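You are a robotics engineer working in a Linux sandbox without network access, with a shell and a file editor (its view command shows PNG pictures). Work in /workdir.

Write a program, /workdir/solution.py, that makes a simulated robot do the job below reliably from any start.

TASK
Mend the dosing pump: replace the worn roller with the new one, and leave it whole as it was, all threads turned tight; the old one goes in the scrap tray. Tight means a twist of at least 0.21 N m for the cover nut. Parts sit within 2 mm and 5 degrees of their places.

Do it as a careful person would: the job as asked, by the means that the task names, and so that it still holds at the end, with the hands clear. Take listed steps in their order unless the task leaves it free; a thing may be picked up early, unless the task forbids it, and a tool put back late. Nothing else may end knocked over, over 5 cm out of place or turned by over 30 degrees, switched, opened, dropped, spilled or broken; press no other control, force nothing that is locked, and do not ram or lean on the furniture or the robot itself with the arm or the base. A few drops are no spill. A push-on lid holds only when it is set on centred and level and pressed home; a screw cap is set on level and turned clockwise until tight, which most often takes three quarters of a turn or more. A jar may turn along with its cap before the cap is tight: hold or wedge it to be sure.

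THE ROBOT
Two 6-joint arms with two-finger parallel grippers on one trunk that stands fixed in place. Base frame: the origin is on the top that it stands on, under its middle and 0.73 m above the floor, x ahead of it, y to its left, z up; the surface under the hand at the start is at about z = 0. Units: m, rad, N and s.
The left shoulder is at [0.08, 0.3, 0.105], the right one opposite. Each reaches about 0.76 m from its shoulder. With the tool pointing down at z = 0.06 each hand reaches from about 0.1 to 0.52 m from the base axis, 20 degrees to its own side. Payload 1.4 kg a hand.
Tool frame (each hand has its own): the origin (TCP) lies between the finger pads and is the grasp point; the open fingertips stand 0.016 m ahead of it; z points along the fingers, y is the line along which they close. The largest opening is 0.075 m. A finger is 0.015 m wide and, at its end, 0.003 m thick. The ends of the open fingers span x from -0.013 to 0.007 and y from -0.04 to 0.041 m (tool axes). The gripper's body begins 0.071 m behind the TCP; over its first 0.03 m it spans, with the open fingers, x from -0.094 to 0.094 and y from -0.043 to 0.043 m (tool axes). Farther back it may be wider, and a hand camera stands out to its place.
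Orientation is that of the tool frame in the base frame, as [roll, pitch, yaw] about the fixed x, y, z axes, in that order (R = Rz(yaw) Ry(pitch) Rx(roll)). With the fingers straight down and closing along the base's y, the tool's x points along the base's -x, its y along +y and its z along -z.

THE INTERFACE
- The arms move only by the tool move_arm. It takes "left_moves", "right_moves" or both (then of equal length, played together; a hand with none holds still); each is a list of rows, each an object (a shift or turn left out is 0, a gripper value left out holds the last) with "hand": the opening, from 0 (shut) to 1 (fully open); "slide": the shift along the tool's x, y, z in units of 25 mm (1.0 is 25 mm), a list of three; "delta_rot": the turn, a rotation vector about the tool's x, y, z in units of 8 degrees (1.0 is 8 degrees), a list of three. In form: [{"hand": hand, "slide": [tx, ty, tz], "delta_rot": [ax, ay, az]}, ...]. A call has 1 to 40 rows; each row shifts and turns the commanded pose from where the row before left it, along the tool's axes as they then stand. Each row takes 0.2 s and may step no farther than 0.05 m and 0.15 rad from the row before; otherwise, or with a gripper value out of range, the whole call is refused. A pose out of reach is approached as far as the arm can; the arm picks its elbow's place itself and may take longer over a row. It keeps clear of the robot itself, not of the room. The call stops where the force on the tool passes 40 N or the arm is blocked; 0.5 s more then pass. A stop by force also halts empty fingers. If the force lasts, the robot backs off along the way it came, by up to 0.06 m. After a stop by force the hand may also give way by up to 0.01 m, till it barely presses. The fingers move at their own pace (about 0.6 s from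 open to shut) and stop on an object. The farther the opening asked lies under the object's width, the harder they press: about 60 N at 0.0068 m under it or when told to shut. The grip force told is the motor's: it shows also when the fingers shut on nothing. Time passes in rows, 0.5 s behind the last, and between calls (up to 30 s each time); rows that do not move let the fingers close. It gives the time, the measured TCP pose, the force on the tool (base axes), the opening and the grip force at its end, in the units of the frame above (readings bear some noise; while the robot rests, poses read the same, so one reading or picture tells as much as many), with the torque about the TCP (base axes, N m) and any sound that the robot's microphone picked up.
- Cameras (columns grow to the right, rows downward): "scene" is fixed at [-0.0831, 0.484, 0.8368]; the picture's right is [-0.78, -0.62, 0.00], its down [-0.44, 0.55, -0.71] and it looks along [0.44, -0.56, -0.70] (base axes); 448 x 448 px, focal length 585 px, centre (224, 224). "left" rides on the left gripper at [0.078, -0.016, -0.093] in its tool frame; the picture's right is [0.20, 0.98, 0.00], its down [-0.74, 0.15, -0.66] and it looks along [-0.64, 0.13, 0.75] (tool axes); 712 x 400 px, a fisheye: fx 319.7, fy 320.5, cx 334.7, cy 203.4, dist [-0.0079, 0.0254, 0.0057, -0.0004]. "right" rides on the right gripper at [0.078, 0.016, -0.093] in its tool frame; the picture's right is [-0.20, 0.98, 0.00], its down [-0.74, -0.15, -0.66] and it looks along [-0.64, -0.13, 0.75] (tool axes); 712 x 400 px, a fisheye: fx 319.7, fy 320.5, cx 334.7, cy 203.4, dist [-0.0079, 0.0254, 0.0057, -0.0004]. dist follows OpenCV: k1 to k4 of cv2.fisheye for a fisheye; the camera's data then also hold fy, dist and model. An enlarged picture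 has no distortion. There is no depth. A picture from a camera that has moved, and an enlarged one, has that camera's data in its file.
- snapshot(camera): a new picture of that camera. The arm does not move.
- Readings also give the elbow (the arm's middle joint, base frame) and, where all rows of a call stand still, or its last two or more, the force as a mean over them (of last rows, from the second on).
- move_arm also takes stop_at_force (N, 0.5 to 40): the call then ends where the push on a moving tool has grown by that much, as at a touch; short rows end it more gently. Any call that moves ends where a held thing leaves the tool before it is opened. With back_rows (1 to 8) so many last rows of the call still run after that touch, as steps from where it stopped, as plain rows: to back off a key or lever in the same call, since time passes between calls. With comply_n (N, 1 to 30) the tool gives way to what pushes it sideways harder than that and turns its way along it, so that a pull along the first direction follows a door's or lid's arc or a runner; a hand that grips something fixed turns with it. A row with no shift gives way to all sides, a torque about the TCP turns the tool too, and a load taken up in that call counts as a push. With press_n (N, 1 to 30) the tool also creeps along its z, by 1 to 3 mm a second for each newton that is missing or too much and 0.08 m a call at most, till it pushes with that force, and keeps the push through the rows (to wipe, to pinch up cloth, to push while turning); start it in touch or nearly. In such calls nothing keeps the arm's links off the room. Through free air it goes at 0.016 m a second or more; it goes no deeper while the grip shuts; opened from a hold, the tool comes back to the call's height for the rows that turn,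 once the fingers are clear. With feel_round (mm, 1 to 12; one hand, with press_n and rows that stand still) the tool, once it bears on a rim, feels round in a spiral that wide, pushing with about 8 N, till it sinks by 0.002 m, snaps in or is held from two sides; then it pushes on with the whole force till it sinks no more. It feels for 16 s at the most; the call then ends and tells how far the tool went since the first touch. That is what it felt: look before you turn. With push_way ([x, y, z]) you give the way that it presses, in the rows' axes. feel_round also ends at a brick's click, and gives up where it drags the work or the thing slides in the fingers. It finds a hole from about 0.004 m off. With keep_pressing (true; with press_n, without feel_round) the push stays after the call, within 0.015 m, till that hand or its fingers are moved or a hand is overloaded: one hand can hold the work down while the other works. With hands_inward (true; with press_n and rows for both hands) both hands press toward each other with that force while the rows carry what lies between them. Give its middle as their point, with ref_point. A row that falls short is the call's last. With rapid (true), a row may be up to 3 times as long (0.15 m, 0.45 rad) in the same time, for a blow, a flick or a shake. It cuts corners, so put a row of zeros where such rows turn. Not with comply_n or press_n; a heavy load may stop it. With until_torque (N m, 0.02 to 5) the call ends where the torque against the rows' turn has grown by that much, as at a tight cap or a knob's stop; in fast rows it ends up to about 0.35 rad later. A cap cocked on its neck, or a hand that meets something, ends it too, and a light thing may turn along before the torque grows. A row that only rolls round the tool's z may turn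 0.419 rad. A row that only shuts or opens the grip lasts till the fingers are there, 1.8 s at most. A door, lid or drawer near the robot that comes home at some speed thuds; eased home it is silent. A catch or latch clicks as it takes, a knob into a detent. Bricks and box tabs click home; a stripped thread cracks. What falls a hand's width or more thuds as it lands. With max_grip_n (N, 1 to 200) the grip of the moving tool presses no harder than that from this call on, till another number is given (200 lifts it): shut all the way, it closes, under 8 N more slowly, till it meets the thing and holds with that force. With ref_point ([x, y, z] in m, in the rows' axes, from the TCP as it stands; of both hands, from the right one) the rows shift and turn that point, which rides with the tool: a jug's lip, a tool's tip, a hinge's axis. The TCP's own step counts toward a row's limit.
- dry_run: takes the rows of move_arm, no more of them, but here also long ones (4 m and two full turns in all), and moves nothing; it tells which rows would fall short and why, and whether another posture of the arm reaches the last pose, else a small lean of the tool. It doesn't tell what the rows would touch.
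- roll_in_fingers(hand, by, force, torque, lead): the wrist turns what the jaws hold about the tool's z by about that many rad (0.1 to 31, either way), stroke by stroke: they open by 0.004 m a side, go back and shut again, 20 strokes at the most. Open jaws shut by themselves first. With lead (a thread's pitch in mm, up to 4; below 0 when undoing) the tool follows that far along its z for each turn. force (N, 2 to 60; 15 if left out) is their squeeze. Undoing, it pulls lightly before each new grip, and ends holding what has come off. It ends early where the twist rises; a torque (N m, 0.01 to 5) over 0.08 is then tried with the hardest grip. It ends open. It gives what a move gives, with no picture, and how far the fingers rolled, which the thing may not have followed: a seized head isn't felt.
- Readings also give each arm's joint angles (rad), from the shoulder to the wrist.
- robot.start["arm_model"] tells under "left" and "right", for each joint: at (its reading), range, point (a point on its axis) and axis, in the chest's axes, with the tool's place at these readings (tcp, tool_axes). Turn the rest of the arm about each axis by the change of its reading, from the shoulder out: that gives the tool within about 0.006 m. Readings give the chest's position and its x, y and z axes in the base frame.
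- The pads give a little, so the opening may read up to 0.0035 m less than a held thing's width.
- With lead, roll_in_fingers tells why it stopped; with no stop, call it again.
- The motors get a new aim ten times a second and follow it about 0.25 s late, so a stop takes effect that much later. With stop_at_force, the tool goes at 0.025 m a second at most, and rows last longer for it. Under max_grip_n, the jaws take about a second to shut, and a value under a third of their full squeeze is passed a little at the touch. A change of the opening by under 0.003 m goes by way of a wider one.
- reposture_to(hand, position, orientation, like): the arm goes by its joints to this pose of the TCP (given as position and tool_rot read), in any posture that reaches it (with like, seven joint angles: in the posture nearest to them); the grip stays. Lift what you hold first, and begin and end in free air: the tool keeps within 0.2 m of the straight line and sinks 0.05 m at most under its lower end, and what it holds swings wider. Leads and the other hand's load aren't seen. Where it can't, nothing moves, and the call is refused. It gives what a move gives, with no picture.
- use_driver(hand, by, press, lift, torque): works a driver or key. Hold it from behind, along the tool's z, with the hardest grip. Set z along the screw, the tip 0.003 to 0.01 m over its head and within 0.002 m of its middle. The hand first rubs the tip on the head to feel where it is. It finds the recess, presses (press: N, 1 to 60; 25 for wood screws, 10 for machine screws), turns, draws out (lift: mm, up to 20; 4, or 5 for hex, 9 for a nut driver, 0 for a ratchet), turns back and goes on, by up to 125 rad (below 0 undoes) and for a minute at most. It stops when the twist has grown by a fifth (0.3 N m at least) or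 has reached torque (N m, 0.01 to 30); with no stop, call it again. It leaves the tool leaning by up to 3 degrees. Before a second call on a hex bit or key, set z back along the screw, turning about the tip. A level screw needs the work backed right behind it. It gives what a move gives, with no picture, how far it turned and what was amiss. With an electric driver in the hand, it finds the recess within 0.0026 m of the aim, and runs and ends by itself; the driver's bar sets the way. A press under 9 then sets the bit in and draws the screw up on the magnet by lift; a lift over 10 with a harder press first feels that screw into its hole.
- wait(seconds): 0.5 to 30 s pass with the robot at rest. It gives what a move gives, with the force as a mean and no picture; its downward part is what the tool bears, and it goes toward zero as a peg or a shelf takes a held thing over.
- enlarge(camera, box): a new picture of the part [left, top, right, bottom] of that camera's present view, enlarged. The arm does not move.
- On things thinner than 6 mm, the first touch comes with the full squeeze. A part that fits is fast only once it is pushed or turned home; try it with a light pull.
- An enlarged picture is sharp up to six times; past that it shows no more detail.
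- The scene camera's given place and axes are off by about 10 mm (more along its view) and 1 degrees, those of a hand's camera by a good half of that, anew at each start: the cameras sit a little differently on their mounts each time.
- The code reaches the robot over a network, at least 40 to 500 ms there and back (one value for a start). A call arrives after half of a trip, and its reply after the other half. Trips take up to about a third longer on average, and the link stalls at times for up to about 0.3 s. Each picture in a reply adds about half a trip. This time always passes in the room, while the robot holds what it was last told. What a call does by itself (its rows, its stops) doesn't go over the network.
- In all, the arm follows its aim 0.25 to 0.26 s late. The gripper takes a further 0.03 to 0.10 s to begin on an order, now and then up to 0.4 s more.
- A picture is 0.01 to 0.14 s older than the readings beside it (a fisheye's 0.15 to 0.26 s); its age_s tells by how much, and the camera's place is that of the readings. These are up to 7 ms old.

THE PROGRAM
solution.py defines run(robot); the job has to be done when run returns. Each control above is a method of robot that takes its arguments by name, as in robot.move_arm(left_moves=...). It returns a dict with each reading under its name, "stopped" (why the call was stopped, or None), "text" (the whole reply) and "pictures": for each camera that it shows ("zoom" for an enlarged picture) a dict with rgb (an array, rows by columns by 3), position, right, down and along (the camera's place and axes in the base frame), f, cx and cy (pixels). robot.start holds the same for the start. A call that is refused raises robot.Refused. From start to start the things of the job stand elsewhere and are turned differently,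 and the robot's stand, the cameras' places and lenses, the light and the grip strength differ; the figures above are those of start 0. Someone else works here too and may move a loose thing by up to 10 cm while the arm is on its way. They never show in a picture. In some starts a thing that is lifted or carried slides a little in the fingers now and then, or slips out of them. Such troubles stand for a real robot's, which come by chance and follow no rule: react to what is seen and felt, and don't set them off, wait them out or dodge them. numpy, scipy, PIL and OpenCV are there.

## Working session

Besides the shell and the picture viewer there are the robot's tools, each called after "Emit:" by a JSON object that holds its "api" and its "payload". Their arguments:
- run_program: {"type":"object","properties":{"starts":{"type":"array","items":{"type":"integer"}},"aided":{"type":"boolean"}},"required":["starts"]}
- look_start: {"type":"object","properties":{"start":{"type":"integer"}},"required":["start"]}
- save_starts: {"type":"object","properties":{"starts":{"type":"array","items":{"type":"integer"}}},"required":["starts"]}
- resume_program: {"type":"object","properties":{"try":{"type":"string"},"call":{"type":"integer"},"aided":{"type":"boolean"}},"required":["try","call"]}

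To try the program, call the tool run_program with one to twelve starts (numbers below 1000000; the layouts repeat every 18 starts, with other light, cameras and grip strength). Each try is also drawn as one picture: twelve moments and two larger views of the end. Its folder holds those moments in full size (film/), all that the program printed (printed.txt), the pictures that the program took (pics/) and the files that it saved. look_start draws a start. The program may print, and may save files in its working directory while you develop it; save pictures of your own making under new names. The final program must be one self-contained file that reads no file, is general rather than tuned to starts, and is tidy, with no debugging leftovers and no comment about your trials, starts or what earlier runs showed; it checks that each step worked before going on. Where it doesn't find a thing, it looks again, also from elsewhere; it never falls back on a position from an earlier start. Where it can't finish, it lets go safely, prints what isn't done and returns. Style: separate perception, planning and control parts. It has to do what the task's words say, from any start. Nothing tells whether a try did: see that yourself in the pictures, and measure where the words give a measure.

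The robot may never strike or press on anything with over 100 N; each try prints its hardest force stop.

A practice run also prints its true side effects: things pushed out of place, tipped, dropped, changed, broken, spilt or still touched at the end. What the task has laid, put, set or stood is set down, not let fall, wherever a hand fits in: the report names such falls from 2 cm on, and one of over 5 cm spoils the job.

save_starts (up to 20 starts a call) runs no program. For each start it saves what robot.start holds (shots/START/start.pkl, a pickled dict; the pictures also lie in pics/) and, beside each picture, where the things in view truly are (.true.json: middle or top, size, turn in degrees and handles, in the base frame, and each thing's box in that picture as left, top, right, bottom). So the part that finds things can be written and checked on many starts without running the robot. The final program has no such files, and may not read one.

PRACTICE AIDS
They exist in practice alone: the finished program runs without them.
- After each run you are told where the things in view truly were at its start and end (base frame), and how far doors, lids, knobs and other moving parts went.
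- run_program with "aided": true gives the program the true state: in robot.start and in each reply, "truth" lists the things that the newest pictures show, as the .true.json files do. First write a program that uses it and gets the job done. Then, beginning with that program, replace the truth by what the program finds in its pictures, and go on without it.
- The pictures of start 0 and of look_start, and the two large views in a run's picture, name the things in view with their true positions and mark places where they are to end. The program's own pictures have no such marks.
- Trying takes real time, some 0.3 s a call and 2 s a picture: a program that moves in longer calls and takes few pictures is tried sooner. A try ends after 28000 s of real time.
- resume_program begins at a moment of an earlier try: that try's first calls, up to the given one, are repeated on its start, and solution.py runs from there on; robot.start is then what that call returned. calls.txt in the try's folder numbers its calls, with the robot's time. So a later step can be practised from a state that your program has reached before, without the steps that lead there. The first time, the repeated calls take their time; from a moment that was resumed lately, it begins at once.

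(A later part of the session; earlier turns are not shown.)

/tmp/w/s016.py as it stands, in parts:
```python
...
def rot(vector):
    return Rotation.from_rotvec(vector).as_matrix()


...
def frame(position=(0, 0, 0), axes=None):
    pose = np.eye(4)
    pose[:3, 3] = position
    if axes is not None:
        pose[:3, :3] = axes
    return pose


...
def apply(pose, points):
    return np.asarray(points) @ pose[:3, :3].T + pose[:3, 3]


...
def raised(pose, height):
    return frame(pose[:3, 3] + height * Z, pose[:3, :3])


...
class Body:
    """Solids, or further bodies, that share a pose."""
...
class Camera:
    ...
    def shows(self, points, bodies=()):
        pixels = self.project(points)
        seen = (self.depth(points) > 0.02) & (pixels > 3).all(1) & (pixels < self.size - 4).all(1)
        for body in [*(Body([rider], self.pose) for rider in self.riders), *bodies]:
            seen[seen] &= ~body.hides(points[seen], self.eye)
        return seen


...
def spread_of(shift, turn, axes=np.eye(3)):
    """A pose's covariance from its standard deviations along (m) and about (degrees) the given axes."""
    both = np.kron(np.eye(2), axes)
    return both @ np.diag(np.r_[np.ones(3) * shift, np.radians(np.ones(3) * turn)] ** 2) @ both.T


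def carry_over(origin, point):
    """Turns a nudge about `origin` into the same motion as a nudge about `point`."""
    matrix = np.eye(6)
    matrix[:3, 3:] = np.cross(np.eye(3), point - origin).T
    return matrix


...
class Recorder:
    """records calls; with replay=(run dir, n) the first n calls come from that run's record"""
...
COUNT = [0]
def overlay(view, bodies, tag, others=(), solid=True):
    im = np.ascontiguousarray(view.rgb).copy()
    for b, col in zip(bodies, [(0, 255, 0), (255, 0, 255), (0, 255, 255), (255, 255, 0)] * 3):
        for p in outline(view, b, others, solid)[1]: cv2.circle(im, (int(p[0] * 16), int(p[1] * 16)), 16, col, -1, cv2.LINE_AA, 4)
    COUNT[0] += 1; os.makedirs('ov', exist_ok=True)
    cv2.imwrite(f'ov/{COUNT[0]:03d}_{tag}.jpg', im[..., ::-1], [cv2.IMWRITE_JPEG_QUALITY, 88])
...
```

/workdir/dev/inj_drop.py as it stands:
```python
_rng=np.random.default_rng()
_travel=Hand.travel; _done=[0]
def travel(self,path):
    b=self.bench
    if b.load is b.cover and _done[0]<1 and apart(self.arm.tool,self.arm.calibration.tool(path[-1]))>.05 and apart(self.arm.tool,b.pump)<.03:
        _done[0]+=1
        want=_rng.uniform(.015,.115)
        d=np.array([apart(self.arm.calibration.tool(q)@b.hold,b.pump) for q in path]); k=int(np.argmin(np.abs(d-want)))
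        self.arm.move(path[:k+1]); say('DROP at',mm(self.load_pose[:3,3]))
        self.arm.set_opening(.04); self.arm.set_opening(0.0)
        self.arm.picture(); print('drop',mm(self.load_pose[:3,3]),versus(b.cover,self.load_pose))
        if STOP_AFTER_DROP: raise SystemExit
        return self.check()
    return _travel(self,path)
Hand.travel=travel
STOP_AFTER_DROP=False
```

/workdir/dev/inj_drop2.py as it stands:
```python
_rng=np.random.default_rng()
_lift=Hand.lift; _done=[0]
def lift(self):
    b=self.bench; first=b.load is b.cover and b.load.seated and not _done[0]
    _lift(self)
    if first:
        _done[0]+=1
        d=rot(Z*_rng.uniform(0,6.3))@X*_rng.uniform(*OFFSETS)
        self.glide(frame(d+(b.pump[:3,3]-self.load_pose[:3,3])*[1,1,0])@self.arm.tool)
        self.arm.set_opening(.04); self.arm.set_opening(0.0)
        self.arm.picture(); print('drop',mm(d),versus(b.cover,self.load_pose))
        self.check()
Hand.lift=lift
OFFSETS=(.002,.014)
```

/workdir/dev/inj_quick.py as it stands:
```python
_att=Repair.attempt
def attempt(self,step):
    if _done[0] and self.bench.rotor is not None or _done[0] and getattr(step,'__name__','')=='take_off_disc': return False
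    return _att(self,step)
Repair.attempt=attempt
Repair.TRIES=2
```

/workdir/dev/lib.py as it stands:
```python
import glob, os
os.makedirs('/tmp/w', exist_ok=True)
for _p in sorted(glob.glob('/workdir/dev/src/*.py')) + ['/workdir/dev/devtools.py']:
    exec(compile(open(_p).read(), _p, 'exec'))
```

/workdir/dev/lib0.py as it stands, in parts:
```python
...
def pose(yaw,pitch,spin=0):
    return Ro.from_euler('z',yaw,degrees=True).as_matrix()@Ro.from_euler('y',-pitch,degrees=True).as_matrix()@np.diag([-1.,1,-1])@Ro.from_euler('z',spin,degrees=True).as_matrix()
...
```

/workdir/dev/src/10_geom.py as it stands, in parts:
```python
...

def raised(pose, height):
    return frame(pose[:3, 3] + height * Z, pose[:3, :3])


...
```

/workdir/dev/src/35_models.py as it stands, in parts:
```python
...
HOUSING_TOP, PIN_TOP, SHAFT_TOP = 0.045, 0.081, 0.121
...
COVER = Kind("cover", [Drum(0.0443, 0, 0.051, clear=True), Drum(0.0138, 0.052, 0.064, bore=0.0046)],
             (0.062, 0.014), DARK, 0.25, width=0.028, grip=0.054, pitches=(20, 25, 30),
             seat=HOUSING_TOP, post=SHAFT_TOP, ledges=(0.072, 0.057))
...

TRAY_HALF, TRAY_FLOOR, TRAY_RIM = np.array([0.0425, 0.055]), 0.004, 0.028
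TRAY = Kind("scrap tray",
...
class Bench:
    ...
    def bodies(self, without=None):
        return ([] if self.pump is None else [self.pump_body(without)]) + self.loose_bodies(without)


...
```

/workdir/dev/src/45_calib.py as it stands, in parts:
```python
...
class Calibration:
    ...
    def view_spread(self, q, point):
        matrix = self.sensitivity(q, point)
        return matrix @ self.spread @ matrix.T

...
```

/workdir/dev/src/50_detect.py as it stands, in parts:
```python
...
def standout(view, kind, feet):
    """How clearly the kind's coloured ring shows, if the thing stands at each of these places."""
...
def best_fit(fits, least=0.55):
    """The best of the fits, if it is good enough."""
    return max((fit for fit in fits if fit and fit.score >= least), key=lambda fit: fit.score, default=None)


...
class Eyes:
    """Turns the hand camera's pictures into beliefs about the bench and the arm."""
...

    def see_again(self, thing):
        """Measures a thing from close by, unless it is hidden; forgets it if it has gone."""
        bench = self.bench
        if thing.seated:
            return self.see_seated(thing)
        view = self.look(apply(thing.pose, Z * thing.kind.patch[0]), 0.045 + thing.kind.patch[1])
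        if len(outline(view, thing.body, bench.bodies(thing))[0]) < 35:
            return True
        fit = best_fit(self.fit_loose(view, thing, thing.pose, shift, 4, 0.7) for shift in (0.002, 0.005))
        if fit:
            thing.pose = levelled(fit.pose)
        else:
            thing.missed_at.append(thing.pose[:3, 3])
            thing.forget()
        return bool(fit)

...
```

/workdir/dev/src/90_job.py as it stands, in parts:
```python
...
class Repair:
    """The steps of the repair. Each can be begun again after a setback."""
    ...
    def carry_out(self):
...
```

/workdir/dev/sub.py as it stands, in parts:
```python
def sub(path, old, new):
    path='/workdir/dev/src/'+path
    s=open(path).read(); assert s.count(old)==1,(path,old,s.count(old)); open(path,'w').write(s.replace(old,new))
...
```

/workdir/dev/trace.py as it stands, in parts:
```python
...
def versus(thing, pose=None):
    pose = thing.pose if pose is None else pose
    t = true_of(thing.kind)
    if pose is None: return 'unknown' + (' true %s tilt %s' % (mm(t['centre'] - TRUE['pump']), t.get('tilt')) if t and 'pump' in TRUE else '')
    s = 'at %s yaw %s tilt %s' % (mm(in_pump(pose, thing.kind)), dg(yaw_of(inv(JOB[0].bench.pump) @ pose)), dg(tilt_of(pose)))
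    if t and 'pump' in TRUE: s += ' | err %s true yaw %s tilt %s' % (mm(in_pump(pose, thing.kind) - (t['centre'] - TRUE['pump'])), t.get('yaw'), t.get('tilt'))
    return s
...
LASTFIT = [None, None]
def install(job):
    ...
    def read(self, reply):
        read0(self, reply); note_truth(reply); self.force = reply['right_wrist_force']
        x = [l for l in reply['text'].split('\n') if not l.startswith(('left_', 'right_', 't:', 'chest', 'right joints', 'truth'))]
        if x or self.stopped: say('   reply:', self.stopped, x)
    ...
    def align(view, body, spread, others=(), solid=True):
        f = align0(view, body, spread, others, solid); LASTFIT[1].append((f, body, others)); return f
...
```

Emit:
{"api": "run_program", "payload": {"starts": [50,56,57,58,60,61], "aided": true}}

```text
start 50: the program ran to its end; ended at 322 s after 162 calls; force stops 0; side effects: none; picture: runs/026_start50/film.png
truly, at the start (base frame, m): roller middle [0.227, -0.06, 0.012], turned -123.0 degrees; roller middle [0.345, -0.077, 0.061], turned -90.0 degrees; roller middle [0.345, -0.043, 0.061], turned -90.0 degrees; rotor disc middle [0.335, -0.06, 0.082], turned -90.0 degrees; pump cover middle [0.335, -0.06, 0.077], turned -90.0 degrees; cover nut middle [0.335, -0.06, 0.117], turned -90.0 degrees; worn roller middle [0.315, -0.06, 0.061], turned -90.0 degrees; scrap top [0.2, 0.102, 0.004], turned 166.0 degrees; waste cup middle [0.465, 0.27, 0.028], turned -90.0 degrees; assay plate middle [0.355, 0.265, 0.009], turned -90.0 degrees; dye vial middle [0.468, 0.34, 0.031], turned -90.0 degrees; plate cover middle [0.365, 0.352, 0.011], turned -90.0 degrees; swing arm middle [0.405, 0.45, 0.12], turned to 0.0 degrees (shut 0.0, open 90.0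); plate gripper middle [0.235, 0.335, 0.062], turned 90.0 degrees; pump leaflet middle [0.561, -0.203, 0.133], turned -90.0 degrees; scrap tray middle [0.2, 0.102, 0.014], turned 166.0 degrees
truly, at the end (base frame, m): roller middle [0.227, -0.06, 0.012], turned -123.0 degrees; roller middle [0.345, -0.077, 0.061], turned -90.0 degrees; roller middle [0.345, -0.043, 0.061], turned -90.0 degrees; rotor disc middle [0.334, -0.06, 0.082], turned -90.0 degrees; pump cover middle [0.318, -0.072, 0.093], turned -83.0 degrees; cover nut middle [0.335, -0.214, 0.008], turned -138.0 degrees; worn roller middle [0.315, -0.06, 0.061], turned -90.0 degrees; scrap top [0.2, 0.102, 0.004], turned 166.0 degrees; waste cup middle [0.465, 0.27, 0.028], turned -90.0 degrees; assay plate middle [0.355, 0.265, 0.009], turned -90.0 degrees; dye vial middle [0.468, 0.34, 0.031], turned -90.0 degrees; plate cover middle [0.365, 0.352, 0.011], turned -90.0 degrees; swing arm middle [0.405, 0.45, 0.12], turned to 0.0 degrees (shut 0.0, open 90.0); plate gripper middle [0.235, 0.335, 0.062], turned 90.0 degrees; pump leaflet middle [0.561, -0.203, 0.133], turned -90.0 degrees; scrap tray middle [0.2, 0.102, 0.014], turned 166.0 degrees
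truly, parts that move: swing arm turns from 0 (shut) to 90 (open) degrees: 0 at the start, 0 to 0 on the way, 0 at the end
134 drop [ 5.  -0.1  0. ] at [  4.7   0.6 159.8] yaw 0.3 tilt 0.2 | err [21.7 12.6 66.8] true yaw -83.0 tilt 27
136 Setback: the cover slipped out of the fingers.
160 Setback: the cover was not found.
162 Not done: take off the cover; take off the rotor disc; put the worn roller in the scrap tray; put on the new roller; put back the rotor disc; put back the cover; put back and tighten the cover nut.

start 56: the program ran to its end; ended at 263 s after 116 calls; force stops 0; side effects: none; picture: runs/026_start56/film.png
truly, at the start (base frame, m): roller middle [0.333, -0.248, 0.012], turned 76.0 degrees; roller middle [0.295, -0.127, 0.061], turned -90.0 degrees; roller middle [0.295, -0.093, 0.061], turned -90.0 degrees; rotor disc middle [0.285, -0.11, 0.082], turned -90.0 degrees; pump cover middle [0.285, -0.11, 0.077], turned -90.0 degrees; cover nut middle [0.285, -0.11, 0.117], turned -90.0 degrees; worn roller middle [0.265, -0.11, 0.061], turned -90.0 degrees; scrap top [0.286, 0.081, 0.004], turned -124.0 degrees; dye vial middle [0.418, 0.29, 0.031], turned -90.0 degrees; swing arm middle [0.355, 0.4, 0.12], turned to 0.0 degrees (shut 0.0, open 90.0); waste cup middle [0.415, 0.22, 0.028], turned -90.0 degrees; plate cover middle [0.315, 0.302, 0.011], turned -90.0 degrees; assay plate middle [0.305, 0.215, 0.009], turned -90.0 degrees; plate gripper middle [0.185, 0.285, 0.062], turned 90.0 degrees; pump leaflet middle [0.509, -0.088, 0.133], turned -86.0 degrees; scrap tray middle [0.286, 0.081, 0.014], turned -124.0 degrees
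truly, at the end (base frame, m): roller middle [0.333, -0.248, 0.012], turned 76.0 degrees; roller middle [0.295, -0.127, 0.061], turned -90.0 degrees; roller middle [0.295, -0.093, 0.061], turned -90.0 degrees; rotor disc middle [0.285, -0.11, 0.082], turned -90.0 degrees; pump cover middle [0.285, -0.11, 0.077], turned -91.0 degrees; cover nut middle [0.137, -0.061, 0.008], turned -131.0 degrees; worn roller middle [0.265, -0.11, 0.061], turned -90.0 degrees; scrap top [0.286, 0.081, 0.004], turned -124.0 degrees; dye vial middle [0.418, 0.29, 0.031], turned -90.0 degrees; swing arm middle [0.355, 0.4, 0.12], turned to 0.0 degrees (shut 0.0, open 90.0); waste cup middle [0.415, 0.22, 0.028], turned -90.0 degrees; plate cover middle [0.315, 0.302, 0.011], turned -90.0 degrees; assay plate middle [0.305, 0.215, 0.009], turned -90.0 degrees; plate gripper middle [0.185, 0.285, 0.062], turned 90.0 degrees; scrap tray middle [0.286, 0.081, 0.014], turned -124.0 degrees; deck leaflet middle [0.544, 0.532, 0.133], turned -90.0 degrees
truly, parts that move: swing arm turns from 0 (shut) to 90 (open) degrees: 0 at the start, 0 to 0 on the way, 0 at the end
109 drop [3.7 0.3 0. ] at [  1.7  -1.6 155. ] yaw 0.1 tilt 0.1 | err [ 1.7 -1.6 78. ] true yaw -91.0 tilt 0
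111 Setback: the cover slipped out of the fingers.
114 Setback: the cover is still on its post.
116 Not done: take off the cover; take off the rotor disc; put the worn roller in the scrap tray; put on the new roller; put back the rotor disc; put back the cover; put back and tighten the cover nut.

start 57: the program ran to its end; ended at 312 s after 142 calls; force stops 0; side effects: none; picture: runs/026_start57/film.png
truly, at the start (base frame, m): roller middle [0.38, 0.0, 0.012], turned -35.0 degrees; roller middle [0.345, -0.127, 0.061], turned -90.0 degrees; roller middle [0.345, -0.093, 0.061], turned -90.0 degrees; rotor disc middle [0.335, -0.11, 0.082], turned -90.0 degrees; pump cover middle [0.335, -0.11, 0.077], turned -90.0 degrees; cover nut middle [0.335, -0.11, 0.117], turned -90.0 degrees; worn roller middle [0.315, -0.11, 0.061], turned -90.0 degrees; scrap top [0.138, 0.035, 0.004], turned -71.0 degrees; assay plate middle [0.355, 0.215, 0.009], turned -90.0 degrees; waste cup middle [0.465, 0.22, 0.028], turned -90.0 degrees; plate cover middle [0.365, 0.302, 0.011], turned -90.0 degrees; dye vial middle [0.468, 0.29, 0.031], turned -90.0 degrees; plate gripper middle [0.235, 0.285, 0.062], turned 90.0 degrees; swing arm middle [0.405, 0.4, 0.12], turned to 0.0 degrees (shut 0.0, open 90.0); pump leaflet middle [0.576, -0.09, 0.133], turned -96.0 degrees; scrap tray middle [0.138, 0.035, 0.014], turned -71.0 degrees
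truly, at the end (base frame, m): roller middle [0.38, 0.0, 0.012], turned -35.0 degrees; roller middle [0.345, -0.127, 0.061], turned -89.0 degrees; roller middle [0.345, -0.093, 0.061], turned -90.0 degrees; rotor disc middle [0.335, -0.11, 0.082], turned -90.0 degrees; pump cover middle [0.341, -0.107, 0.102], turned -101.0 degrees; cover nut middle [0.336, -0.261, 0.008], turned 173.0 degrees; worn roller middle [0.315, -0.11, 0.061], turned -91.0 degrees; scrap top [0.138, 0.035, 0.004], turned -71.0 degrees; assay plate middle [0.355, 0.215, 0.009], turned -90.0 degrees; waste cup middle [0.465, 0.22, 0.028], turned -90.0 degrees; plate cover middle [0.365, 0.302, 0.011], turned -90.0 degrees; dye vial middle [0.468, 0.29, 0.031], turned -90.0 degrees; plate gripper middle [0.235, 0.285, 0.062], turned 90.0 degrees; swing arm middle [0.405, 0.4, 0.12], turned to 0.0 degrees (shut 0.0, open 90.0); scrap tray middle [0.138, 0.035, 0.014], turned -71.0 degrees; pump leaflet middle [0.576, -0.09, 0.133], turned -96.0 degrees
truly, parts that move: swing arm turns from 0 (shut) to 90 (open) degrees: 0 at the start, 0 to 0 on the way, 0 at the end
114 drop [-5.6 -6.3  0. ] at [ -7.1  -7.  154.5] yaw 0.1 tilt 0.4 | err [-13.1 -10.   52.5] true yaw -101.0 tilt 21
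116 Setback: the cover slipped out of the fingers.
140 Setback: the cover was not found.
142 Not done: take off the cover; take off the rotor disc; put the worn roller in the scrap tray; put on the new roller; put back the rotor disc; put back the cover; put back and tighten the cover nut.

start 58: the program ran to its end; ended at 303 s after 136 calls; force stops 0; side effects: none; picture: runs/026_start58/film.png
truly, at the start (base frame, m): roller middle [0.252, 0.011, 0.012], turned 112.0 degrees; roller middle [0.295, -0.127, 0.061], turned -90.0 degrees; roller middle [0.295, -0.093, 0.061], turned -90.0 degrees; rotor disc middle [0.285, -0.11, 0.082], turned -90.0 degrees; pump cover middle [0.285, -0.11, 0.077], turned -90.0 degrees; cover nut middle [0.285, -0.11, 0.117], turned -90.0 degrees; worn roller middle [0.265, -0.11, 0.061], turned -90.0 degrees; scrap top [0.156, 0.094, 0.004], turned 108.0 degrees; dye vial middle [0.418, 0.29, 0.031], turned -90.0 degrees; swing arm middle [0.355, 0.4, 0.12], turned to 0.0 degrees (shut 0.0, open 90.0); waste cup middle [0.415, 0.22, 0.028], turned -90.0 degrees; plate cover middle [0.315, 0.302, 0.011], turned -90.0 degrees; assay plate middle [0.305, 0.215, 0.009], turned -90.0 degrees; plate gripper middle [0.185, 0.285, 0.062], turned 90.0 degrees; pump leaflet middle [0.508, -0.073, 0.133], turned -79.0 degrees; deck leaflet middle [0.544, 0.532, 0.133], turned -90.0 degrees
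truly, at the end (base frame, m): roller middle [0.252, 0.011, 0.012], turned 112.0 degrees; roller middle [0.295, -0.127, 0.061], turned -88.0 degrees; roller middle [0.295, -0.093, 0.061], turned -89.0 degrees; rotor disc middle [0.285, -0.11, 0.082], turned -90.0 degrees; pump cover middle [0.266, -0.113, 0.094], turned -95.0 degrees; cover nut middle [0.32, -0.267, 0.008], turned 170.0 degrees; worn roller middle [0.265, -0.11, 0.061], turned -113.0 degrees; scrap top [0.156, 0.094, 0.004], turned 108.0 degrees; dye vial middle [0.418, 0.29, 0.031], turned -90.0 degrees; swing arm middle [0.355, 0.4, 0.12], turned to 0.0 degrees (shut 0.0, open 90.0); waste cup middle [0.415, 0.22, 0.028], turned -90.0 degrees; plate cover middle [0.315, 0.302, 0.011], turned -90.0 degrees; assay plate middle [0.305, 0.215, 0.009], turned -90.0 degrees; plate gripper middle [0.185, 0.285, 0.062], turned 90.0 degrees; deck leaflet middle [0.544, 0.532, 0.133], turned -90.0 degrees; pump leaflet middle [0.508, -0.073, 0.133], turned -79.0 degrees
truly, parts that move: swing arm turns from 0 (shut) to 90 (open) degrees: 0 at the start, 0 to 0 on the way, 0 at the end
108 drop [-7.8 -4.2  0. ] at [-10.2  -4.3 153.8] yaw 0.3 tilt 0.1 | err [ 8.8 -1.3 59.8] true yaw -95.0 tilt 28
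110 Setback: the cover slipped out of the fingers.
134 Setback: the cover was not found.
136 Not done: take off the cover; take off the rotor disc; put the worn roller in the scrap tray; put on the new roller; put back the rotor disc; put back the cover; put back and tighten the cover nut.

start 60: the program ran to its end; ended at 316 s after 141 calls; force stops 0; side effects: none; picture: runs/026_start60/film.png
truly, at the start (base frame, m): roller middle [0.381, -0.038, 0.012], turned 102.0 degrees; roller middle [0.345, -0.177, 0.061], turned -90.0 degrees; roller middle [0.345, -0.143, 0.061], turned -90.0 degrees; rotor disc middle [0.335, -0.16, 0.082], turned -90.0 degrees; pump cover middle [0.335, -0.16, 0.077], turned -90.0 degrees; cover nut middle [0.335, -0.16, 0.117], turned -90.0 degrees; worn roller middle [0.315, -0.16, 0.061], turned -90.0 degrees; scrap top [0.19, 0.069, 0.004], turned -152.0 degrees; plate cover middle [0.365, 0.252, 0.011], turned -90.0 degrees; dye vial middle [0.468, 0.24, 0.031], turned -90.0 degrees; swing arm middle [0.405, 0.35, 0.12], turned to 0.0 degrees (shut 0.0, open 90.0); assay plate middle [0.355, 0.165, 0.009], turned -90.0 degrees; waste cup middle [0.465, 0.17, 0.028], turned -90.0 degrees; plate gripper middle [0.235, 0.235, 0.062], turned 90.0 degrees; pump leaflet middle [0.584, -0.232, 0.133], turned -78.0 degrees; scrap tray middle [0.19, 0.069, 0.014], turned -152.0 degrees
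truly, at the end (base frame, m): roller middle [0.381, -0.038, 0.012], turned 102.0 degrees; roller middle [0.345, -0.177, 0.061], turned -90.0 degrees; roller middle [0.345, -0.143, 0.061], turned -88.0 degrees; rotor disc middle [0.335, -0.16, 0.082], turned -90.0 degrees; pump cover middle [0.34, -0.14, 0.093], turned -95.0 degrees; cover nut middle [0.206, -0.066, 0.008], turned -116.0 degrees; worn roller middle [0.315, -0.16, 0.061], turned -90.0 degrees; scrap top [0.19, 0.069, 0.004], turned -152.0 degrees; plate cover middle [0.365, 0.252, 0.011], turned -90.0 degrees; dye vial middle [0.468, 0.24, 0.031], turned -90.0 degrees; swing arm middle [0.405, 0.35, 0.12], turned to 0.0 degrees (shut 0.0, open 90.0); assay plate middle [0.355, 0.165, 0.009], turned -90.0 degrees; waste cup middle [0.465, 0.17, 0.028], turned -90.0 degrees; plate gripper middle [0.235, 0.235, 0.062], turned 90.0 degrees; scrap tray middle [0.19, 0.069, 0.014], turned -152.0 degrees; pump leaflet middle [0.584, -0.232, 0.133], turned -78.0 degrees
truly, parts that move: swing arm turns from 0 (shut) to 90 (open) degrees: 0 at the start, 0 to 0 on the way, 0 at the end
113 drop [4.5 3.7 0. ] at [  4.1   2.7 156.9] yaw -0.8 tilt 0.7 | err [ -0.9 -17.3  63.9] true yaw -95.0 tilt 27
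115 Setback: the cover slipped out of the fingers.
139 Setback: the cover was not found.
141 Not done: take off the cover; take off the rotor disc; put the worn roller in the scrap tray; put on the new roller; put back the rotor disc; put back the cover; put back and tighten the cover nut.

start 61: the program ran to its end; ended at 298 s after 141 calls; force stops 0; side effects: none; picture: runs/026_start61/film.png
truly, at the start (base frame, m): roller middle [0.233, -0.009, 0.012], turned -62.0 degrees; roller middle [0.295, -0.127, 0.061], turned -90.0 degrees; rotor disc middle [0.285, -0.11, 0.082], turned -90.0 degrees; pump cover middle [0.285, -0.11, 0.077], turned -90.0 degrees; cover nut middle [0.285, -0.11, 0.117], turned -90.0 degrees; worn roller middle [0.265, -0.11, 0.061], turned -90.0 degrees; scrap top [0.254, 0.106, 0.004], turned 76.0 degrees; dye vial middle [0.418, 0.29, 0.031], turned -90.0 degrees; swing arm middle [0.355, 0.4, 0.12], turned to 0.0 degrees (shut 0.0, open 90.0); waste cup middle [0.415, 0.22, 0.028], turned -90.0 degrees; plate cover middle [0.315, 0.302, 0.011], turned -90.0 degrees; pump leaflet middle [0.52, -0.202, 0.133], turned -100.0 degrees; assay plate middle [0.305, 0.215, 0.009], turned -90.0 degrees; plate gripper middle [0.185, 0.285, 0.062], turned 90.0 degrees; scrap tray middle [0.254, 0.106, 0.014], turned 76.0 degrees; deck leaflet middle [0.544, 0.532, 0.133], turned -90.0 degrees
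truly, at the end (base frame, m): roller middle [0.233, -0.009, 0.012], turned -62.0 degrees; roller middle [0.295, -0.127, 0.061], turned -101.0 degrees; rotor disc middle [0.285, -0.11, 0.082], turned -90.0 degrees; pump cover middle [0.307, -0.121, 0.093], turned -77.0 degrees; cover nut middle [0.141, -0.055, 0.008], turned -126.0 degrees; worn roller middle [0.265, -0.11, 0.061], turned -90.0 degrees; scrap top [0.254, 0.106, 0.004], turned 76.0 degrees; dye vial middle [0.418, 0.29, 0.031], turned -90.0 degrees; swing arm middle [0.355, 0.4, 0.12], turned to 0.0 degrees (shut 0.0, open 90.0); waste cup middle [0.415, 0.22, 0.028], turned -90.0 degrees; plate cover middle [0.315, 0.302, 0.011], turned -90.0 degrees; assay plate middle [0.305, 0.215, 0.009], turned -90.0 degrees; plate gripper middle [0.185, 0.285, 0.062], turned 90.0 degrees; pump leaflet middle [0.52, -0.202, 0.133], turned -100.0 degrees; scrap tray middle [0.254, 0.106, 0.014], turned 76.0 degrees; deck leaflet middle [0.544, 0.532, 0.133], turned -90.0 degrees
truly, parts that move: swing arm turns from 0 (shut) to 90 (open) degrees: 0 at the start, 0 to 0 on the way, 0 at the end
113 drop [0.1 7.1 0. ] at [  0.4   5.6 156.6] yaw -0.2 tilt 0.8 | err [-21.6  16.6  63.6] true yaw -77.0 tilt 25
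115 Setback: the cover slipped out of the fingers.
139 Setback: the cover was not found.
141 Not done: take off the cover; take off the rotor disc; put the worn roller in the scrap tray; put on the new roller; put back the rotor disc; put back the cover; put back and tighten the cover nut.
```

```bash
cd /workdir/dev; cat mont.py; ls ../runs/026_start57/ov | tail -12; python3 mont.py 4 400 $(for s in 50 57 58 60; do ls ../runs/026_start$s/ov/*post* 2>/dev/null | head -1; done) 2>&1 | tail -1; ls ../runs/026_start57/pics | tail -12
```

```text
import sys,numpy as np
from PIL import Image,ImageDraw
def mont(files,out,cols=2,w=None):
    ims=[Image.open(f).convert('RGB') if isinstance(f,str) else Image.fromarray(f) for f in files]
    if w: ims=[i.resize((w,int(i.height*w/i.width)),Image.LANCZOS) for i in ims]
    W=max(i.width for i in ims);rows=[ims[i:i+cols] for i in range(0,len(ims),cols)]
    H=[max(i.height for i in r) for r in rows]
    o=Image.new('RGB',(W*min(cols,len(ims)),sum(H)));y=0;k=0
    for r,h in zip(rows,H):
        for j,i in enumerate(r):
            o.paste(i,(j*W,y))
            if isinstance(files[k],str): ImageDraw.Draw(o).text((j*W+3,y+3),files[k].split('/')[-1],fill=(255,255,0))
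            k+=1
        y+=h
    o.save(out)
if __name__=='__main__':
    mont(sys.argv[3:],'/workdir/dev/a.png',int(sys.argv[1]),int(sys.argv[2]) or None)
005_findpump.jpg
007_find.jpg
011_find.jpg
016_seated.jpg
019_seated.jpg
091_load.jpg
095_load.jpg
101_again.jpg
104_seated.jpg
106_seated.jpg
110_load.jpg
134_pump.jpg
ValueError: max() iterable argument is empty
151_zoom.json
151_zoom.png
155_zoom.json
155_zoom.png
158_zoom.json
158_zoom.png
161_zoom.json
161_zoom.png
165_zoom.json
165_zoom.png
168_zoom.json
168_zoom.png
```

```bash
cd /workdir/dev; python3 mont.py 4 400 $(for s in 50 57 ; do ls ../runs/026_start$s/pics/*zoom.png | tail -8 | head -4; done)
```

```text
(no output)
```

View /workdir/dev/a.png

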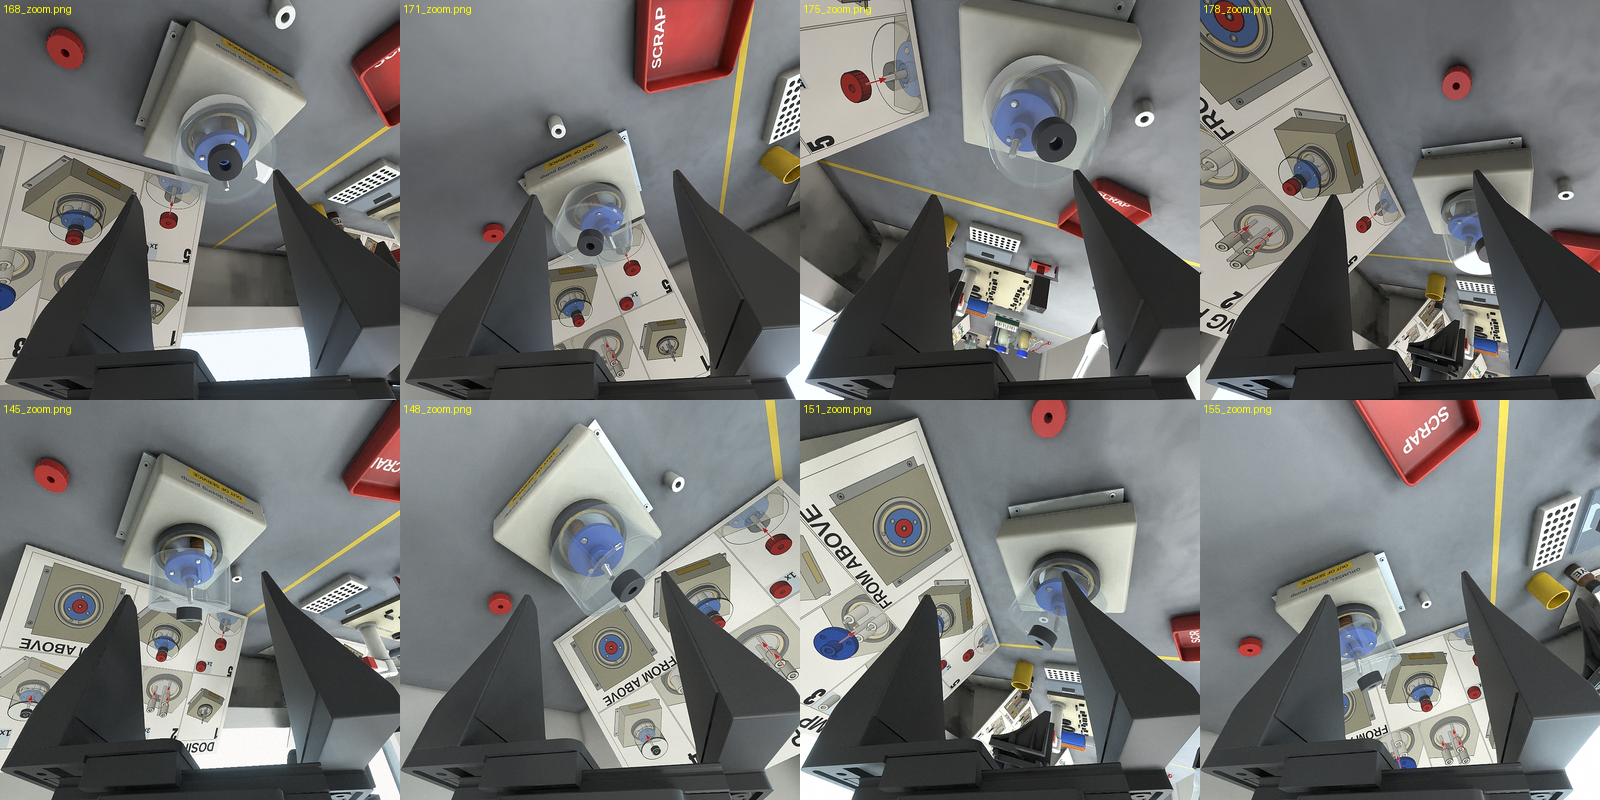

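```bash
cd /workdir/dev; cp -r src old/src_025; cat > /tmp/e.py <<'E'
from sub import *
sub('10_geom','''def raised(pose, height):
    return frame(pose[:3, 3] + height * Z, pose[:3, :3])''','''def raised(pose, height, up=Z):
    return frame(pose[:3, 3] + height * up, pose[:3, :3])''')
sub('35_models','''TRAY_HALF, TRAY_FLOOR''','''# The cover can hang askew from the end of the shaft, leaning the more the farther it is off the middle.
HANGING = [frame(Z * SHAFT_TOP, rot(Z * way) @ rot(Y * np.radians(lean))) @ frame((off, 0, -0.048), rot(-Z * way))
           for way in np.radians(np.arange(0, 360, 10))
           for off, lean in ((0.006, 12), (0.014, 21), (0.022, 25), (0.03, 26), (0.037, 24))]

TRAY_HALF, TRAY_FLOOR''')
sub('50_detect','''    def see_again(self, thing):''','''    def fit_askew(self, view, thing, pose):
        """Fits a thing whose lean is known only roughly."""
        shift = carry_over(apply(pose, Z * thing.kind.patch[0]), pose[:3, 3])
        spread = self.calibration.view_spread(view.joints, pose[:3, 3]) + shift @ spread_of(0.003, (4, 4, 0)) @ shift.T
        fit = align(view, Body(thing.kind.solids, pose), spread, self.bench.bodies(thing))
        return fit if fit and fit.count >= 40 else None

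    def find_hanging(self, view):
        """Looks in this view for the cover hanging askew on the shaft, where something as dark as its knob shows."""
        cover, poses = self.bench.cover, self.bench.pump @ HANGING
        knobs = (poses[:, :3, 3] + COVER.patch[0] * poses[:, :3, 2])
        darkness = standout(view, COVER, knobs - COVER.patch[0] * Z) * view.shows(knobs)
        fit = best_fit(self.fit_askew(view, cover, poses[k]) for k in np.argsort(-darkness)[:8])
        if fit:
            cover.pose = fit.pose
        return bool(fit)

    def see_again(self, thing):''')
E
cat sub.py; PYTHONPATH=. python3 /tmp/e.py
cat > t24.py <<'E'
exec(open('/workdir/dev/lib.py').read()); os.chdir('/tmp/w')
run_=sys.argv[1]
exec(open('/workdir/dev/trace.py').read())
exec(open('/workdir/dev/inj_drop.py' if run_.startswith('024') else '/workdir/dev/inj_drop2.py').read()); exec(open('/workdir/dev/inj_quick.py').read())
robot=Recorder(None,(run_,10000)); job=Repair(robot); install(job)
fp=Eyes.find_on_post
def f(self,view,thing):
    t=time.process_time(); LASTFIT[1]=[]
    r=self.find_hanging(view); F=sorted([(round(x[0].score,2),x[0].count) for x in LASTFIT[1] if x[0]])[::-1]
    print(run_,view.call,r,F[:4],versus(thing),'%.1fs'%(time.process_time()-t))
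    if r: COUNT[0]=view.call-1; overlay(view,[thing.body],'hang'+run_)
    thing.pose=None
    return fp(self,view,thing)
Eyes.find_on_post=f
job.carry_out()
E
(python3 t24.py 026_start50; python3 t24.py 026_start57;python3 t24.py 026_start58 ) > /tmp/o1 2>&1 & (mkdir -p /tmp/w2; python3 t24.py 026_start60; python3 t24.py 026_start61; python3 t24.py 024_start43) > /tmp/o2 2>&1; wait; cat /tmp/o1 /tmp/o2 | grep -v "Setback\|Not done\|^drop" | cut -c1-210
```

```text
def sub(path, old, new):
    path='/workdir/dev/src/'+path
    s=open(path).read(); assert s.count(old)==1,(path,old,s.count(old)); open(path,'w').write(s.replace(old,new))
def between(path, a, b, new):
    path='/workdir/dev/src/'+path
    s=open(path).read(); assert s.count(a)==1,(path,a,s.count(a)); i=s.index(a); j=s.index(b,i+1) if b else len(s)
    open(path,'w').write(s[:i]+new+s[j:])
Traceback (most recent call last):
  File "/workdir/dev/t24.py", line 15, in <module>
    job.carry_out()
    ~~~~~~~~~~~~~^^
  File "/workdir/dev/src/90_job.py", line 147, in carry_out
    while steps and self.attempt(steps[0][1]):
                    ~~~~~~~~~~~~^^^^^^^^^^^^^
  File "<string>", line 4, in attempt
  File "/workdir/dev/src/90_job.py", line 128, in attempt
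    step()
    ~~~~^^
  File "/workdir/dev/src/90_job.py", line 140, in <lambda>
    ("take off the cover", lambda: self.take_off(bench.cover)),
                                   ~~~~~~~~~~~~~^^^^^^^^^^^^^
  File "/workdir/dev/src/90_job.py", line 55, in take_off
    self.hand.search(thing)
    ~~~~~~~~~~~~~~~~^^^^^^^
  File "<string>", line 33, in g
  File "/workdir/dev/src/80_skills.py", line 89, in search
    self.take_in(view)
    ~~~~~~~~~~~~^^^^^^
  File "/workdir/dev/src/80_skills.py", line 80, in take_in
    if thing.last_place is None or not self.eyes.find_on_post(view, thing):
                                       ~~~~~~~~~~~~~~~~~~~~~~^^^^^^^^^^^^^
  File "/workdir/dev/t24.py", line 9, in f
    r=self.find_hanging(view); F=sorted([(round(x[0].score,2),x[0].count) for x in LASTFIT[1] if x[0]])[::-1]
      ^^^^^^^^^^^^^^^^^
AttributeError: 'Eyes' object has no attribute 'find_hanging'
Traceback (most recent call last):
  File "/workdir/dev/t24.py", line 15, in <module>
    job.carry_out()
    ~~~~~~~~~~~~~^^
  File "/workdir/dev/src/90_job.py", line 147, in carry_out
    while steps and self.attempt(steps[0][1]):
                    ~~~~~~~~~~~~^^^^^^^^^^^^^
  File "<string>", line 4, in attempt
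  File "/workdir/dev/src/90_job.py", line 128, in attempt
    step()
    ~~~~^^
  File "/workdir/dev/src/90_job.py", line 140, in <lambda>
    ("take off the cover", lambda: self.take_off(bench.cover)),
                                   ~~~~~~~~~~~~~^^^^^^^^^^^^^
  File "/workdir/dev/src/90_job.py", line 55, in take_off
    self.hand.search(thing)
    ~~~~~~~~~~~~~~~~^^^^^^^
  File "<string>", line 33, in g
  File "/workdir/dev/src/80_skills.py", line 89, in search
    self.take_in(view)
    ~~~~~~~~~~~~^^^^^^
  File "/workdir/dev/src/80_skills.py", line 80, in take_in
    if thing.last_place is None or not self.eyes.find_on_post(view, thing):
                                       ~~~~~~~~~~~~~~~~~~~~~~^^^^^^^^^^^^^
  File "/workdir/dev/t24.py", line 9, in f
    r=self.find_hanging(view); F=sorted([(round(x[0].score,2),x[0].count) for x in LASTFIT[1] if x[0]])[::-1]
      ^^^^^^^^^^^^^^^^^
AttributeError: 'Eyes' object has no attribute 'find_hanging'
Traceback (most recent call last):
  File "/workdir/dev/t24.py", line 15, in <module>
    job.carry_out()
    ~~~~~~~~~~~~~^^
  File "/workdir/dev/src/90_job.py", line 147, in carry_out
    while steps and self.attempt(steps[0][1]):
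                    ~~~~~~~~~~~~^^^^^^^^^^^^^
  File "<string>", line 4, in attempt
  File "/workdir/dev/src/90_job.py", line 128, in attempt
    step()
    ~~~~^^
  File "/workdir/dev/src/90_job.py", line 140, in <lambda>
    ("take off the cover", lambda: self.take_off(bench.cover)),
                                   ~~~~~~~~~~~~~^^^^^^^^^^^^^
  File "/workdir/dev/src/90_job.py", line 55, in take_off
    self.hand.search(thing)
    ~~~~~~~~~~~~~~~~^^^^^^^
  File "<string>", line 33, in g
  File "/workdir/dev/src/80_skills.py", line 89, in search
    self.take_in(view)
    ~~~~~~~~~~~~^^^^^^
  File "/workdir/dev/src/80_skills.py", line 80, in take_in
    if thing.last_place is None or not self.eyes.find_on_post(view, thing):
                                       ~~~~~~~~~~~~~~~~~~~~~~^^^^^^^^^^^^^
  File "/workdir/dev/t24.py", line 9, in f
    r=self.find_hanging(view); F=sorted([(round(x[0].score,2),x[0].count) for x in LASTFIT[1] if x[0]])[::-1]
      ^^^^^^^^^^^^^^^^^
AttributeError: 'Eyes' object has no attribute 'find_hanging'
Traceback (most recent call last):
  File "/workdir/dev/t24.py", line 15, in <module>
    job.carry_out()
    ~~~~~~~~~~~~~^^
  File "/workdir/dev/src/90_job.py", line 147, in carry_out
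    while steps and self.attempt(steps[0][1]):
                    ~~~~~~~~~~~~^^^^^^^^^^^^^
  File "<string>", line 4, in attempt
  File "/workdir/dev/src/90_job.py", line 128, in attempt
    step()
    ~~~~^^
  File "/workdir/dev/src/90_job.py", line 140, in <lambda>
    ("take off the cover", lambda: self.take_off(bench.cover)),
                                   ~~~~~~~~~~~~~^^^^^^^^^^^^^
  File "/workdir/dev/src/90_job.py", line 55, in take_off
    self.hand.search(thing)
    ~~~~~~~~~~~~~~~~^^^^^^^
  File "<string>", line 33, in g
  File "/workdir/dev/src/80_skills.py", line 89, in search
    self.take_in(view)
    ~~~~~~~~~~~~^^^^^^
  File "/workdir/dev/src/80_skills.py", line 80, in take_in
    if thing.last_place is None or not self.eyes.find_on_post(view, thing):
                                       ~~~~~~~~~~~~~~~~~~~~~~^^^^^^^^^^^^^
  File "/workdir/dev/t24.py", line 9, in f
    r=self.find_hanging(view); F=sorted([(round(x[0].score,2),x[0].count) for x in LASTFIT[1] if x[0]])[::-1]
      ^^^^^^^^^^^^^^^^^
AttributeError: 'Eyes' object has no attribute 'find_hanging'
Traceback (most recent call last):
  File "/workdir/dev/t24.py", line 15, in <module>
    job.carry_out()
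    ~~~~~~~~~~~~~^^
  File "/workdir/dev/src/90_job.py", line 147, in carry_out
    while steps and self.attempt(steps[0][1]):
                    ~~~~~~~~~~~~^^^^^^^^^^^^^
  File "<string>", line 4, in attempt
  File "/workdir/dev/src/90_job.py", line 128, in attempt
    step()
    ~~~~^^
  File "/workdir/dev/src/90_job.py", line 140, in <lambda>
    ("take off the cover", lambda: self.take_off(bench.cover)),
                                   ~~~~~~~~~~~~~^^^^^^^^^^^^^
  File "/workdir/dev/src/90_job.py", line 55, in take_off
    self.hand.search(thing)
    ~~~~~~~~~~~~~~~~^^^^^^^
  File "<string>", line 33, in g
  File "/workdir/dev/src/80_skills.py", line 89, in search
    self.take_in(view)
    ~~~~~~~~~~~~^^^^^^
  File "/workdir/dev/src/80_skills.py", line 80, in take_in
    if thing.last_place is None or not self.eyes.find_on_post(view, thing):
                                       ~~~~~~~~~~~~~~~~~~~~~~^^^^^^^^^^^^^
  File "/workdir/dev/t24.py", line 9, in f
    r=self.find_hanging(view); F=sorted([(round(x[0].score,2),x[0].count) for x in LASTFIT[1] if x[0]])[::-1]
      ^^^^^^^^^^^^^^^^^
AttributeError: 'Eyes' object has no attribute 'find_hanging'
Traceback (most recent call last):
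  File "/workdir/dev/t24.py", line 15, in <module>
    job.carry_out()
    ~~~~~~~~~~~~~^^
  File "/workdir/dev/src/90_job.py", line 147, in carry_out
    while steps and self.attempt(steps[0][1]):
                    ~~~~~~~~~~~~^^^^^^^^^^^^^
  File "<string>", line 4, in attempt
  File "/workdir/dev/src/90_job.py", line 128, in attempt
    step()
    ~~~~^^
  File "/workdir/dev/src/90_job.py", line 140, in <lambda>
    ("take off the cover", lambda: self.take_off(bench.cover)),
                                   ~~~~~~~~~~~~~^^^^^^^^^^^^^
  File "/workdir/dev/src/90_job.py", line 55, in take_off
    self.hand.search(thing)
    ~~~~~~~~~~~~~~~~^^^^^^^
  File "<string>", line 33, in g
  File "/workdir/dev/src/80_skills.py", line 89, in search
    self.take_in(view)
    ~~~~~~~~~~~~^^^^^^
  File "/workdir/dev/src/80_skills.py", line 80, in take_in
    if thing.last_place is None or not self.eyes.find_on_post(view, thing):
                                       ~~~~~~~~~~~~~~~~~~~~~~^^^^^^^^^^^^^
  File "/workdir/dev/t24.py", line 9, in f
    r=self.find_hanging(view); F=sorted([(round(x[0].score,2),x[0].count) for x in LASTFIT[1] if x[0]])[::-1]
      ^^^^^^^^^^^^^^^^^
AttributeError: 'Eyes' object has no attribute 'find_hanging'Traceback (most recent call last):
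  File "/tmp/e.py", line 2, in <module>
    sub('10_geom','''def raised(pose, height):
    ~~~^^^^^^^^^^^^^^^^^^^^^^^^^^^^^^^^^^^^^^^
        return frame(pose[:3, 3] + height * Z, pose[:3, :3])''','''def raised(pose, height, up=Z):
        ^^^^^^^^^^^^^^^^^^^^^^^^^^^^^^^^^^^^^^^^^^^^^^^^^^^^^^^^^^^^^^^^^^^^^^^^^^^^^^^^^^^^^^^^^^
        return frame(pose[:3, 3] + height * up, pose[:3, :3])''')
        ^^^^^^^^^^^^^^^^^^^^^^^^^^^^^^^^^^^^^^^^^^^^^^^^^^^^^^^^^
  File "/workdir/dev/sub.py", line 3, in sub
    s=open(path).read(); assert s.count(old)==1,(path,old,s.count(old)); open(path,'w').write(s.replace(old,new))
      ~~~~^^^^^^
FileNotFoundError: [Errno 2] No such file or directory: '/workdir/dev/src/10_geom'
```

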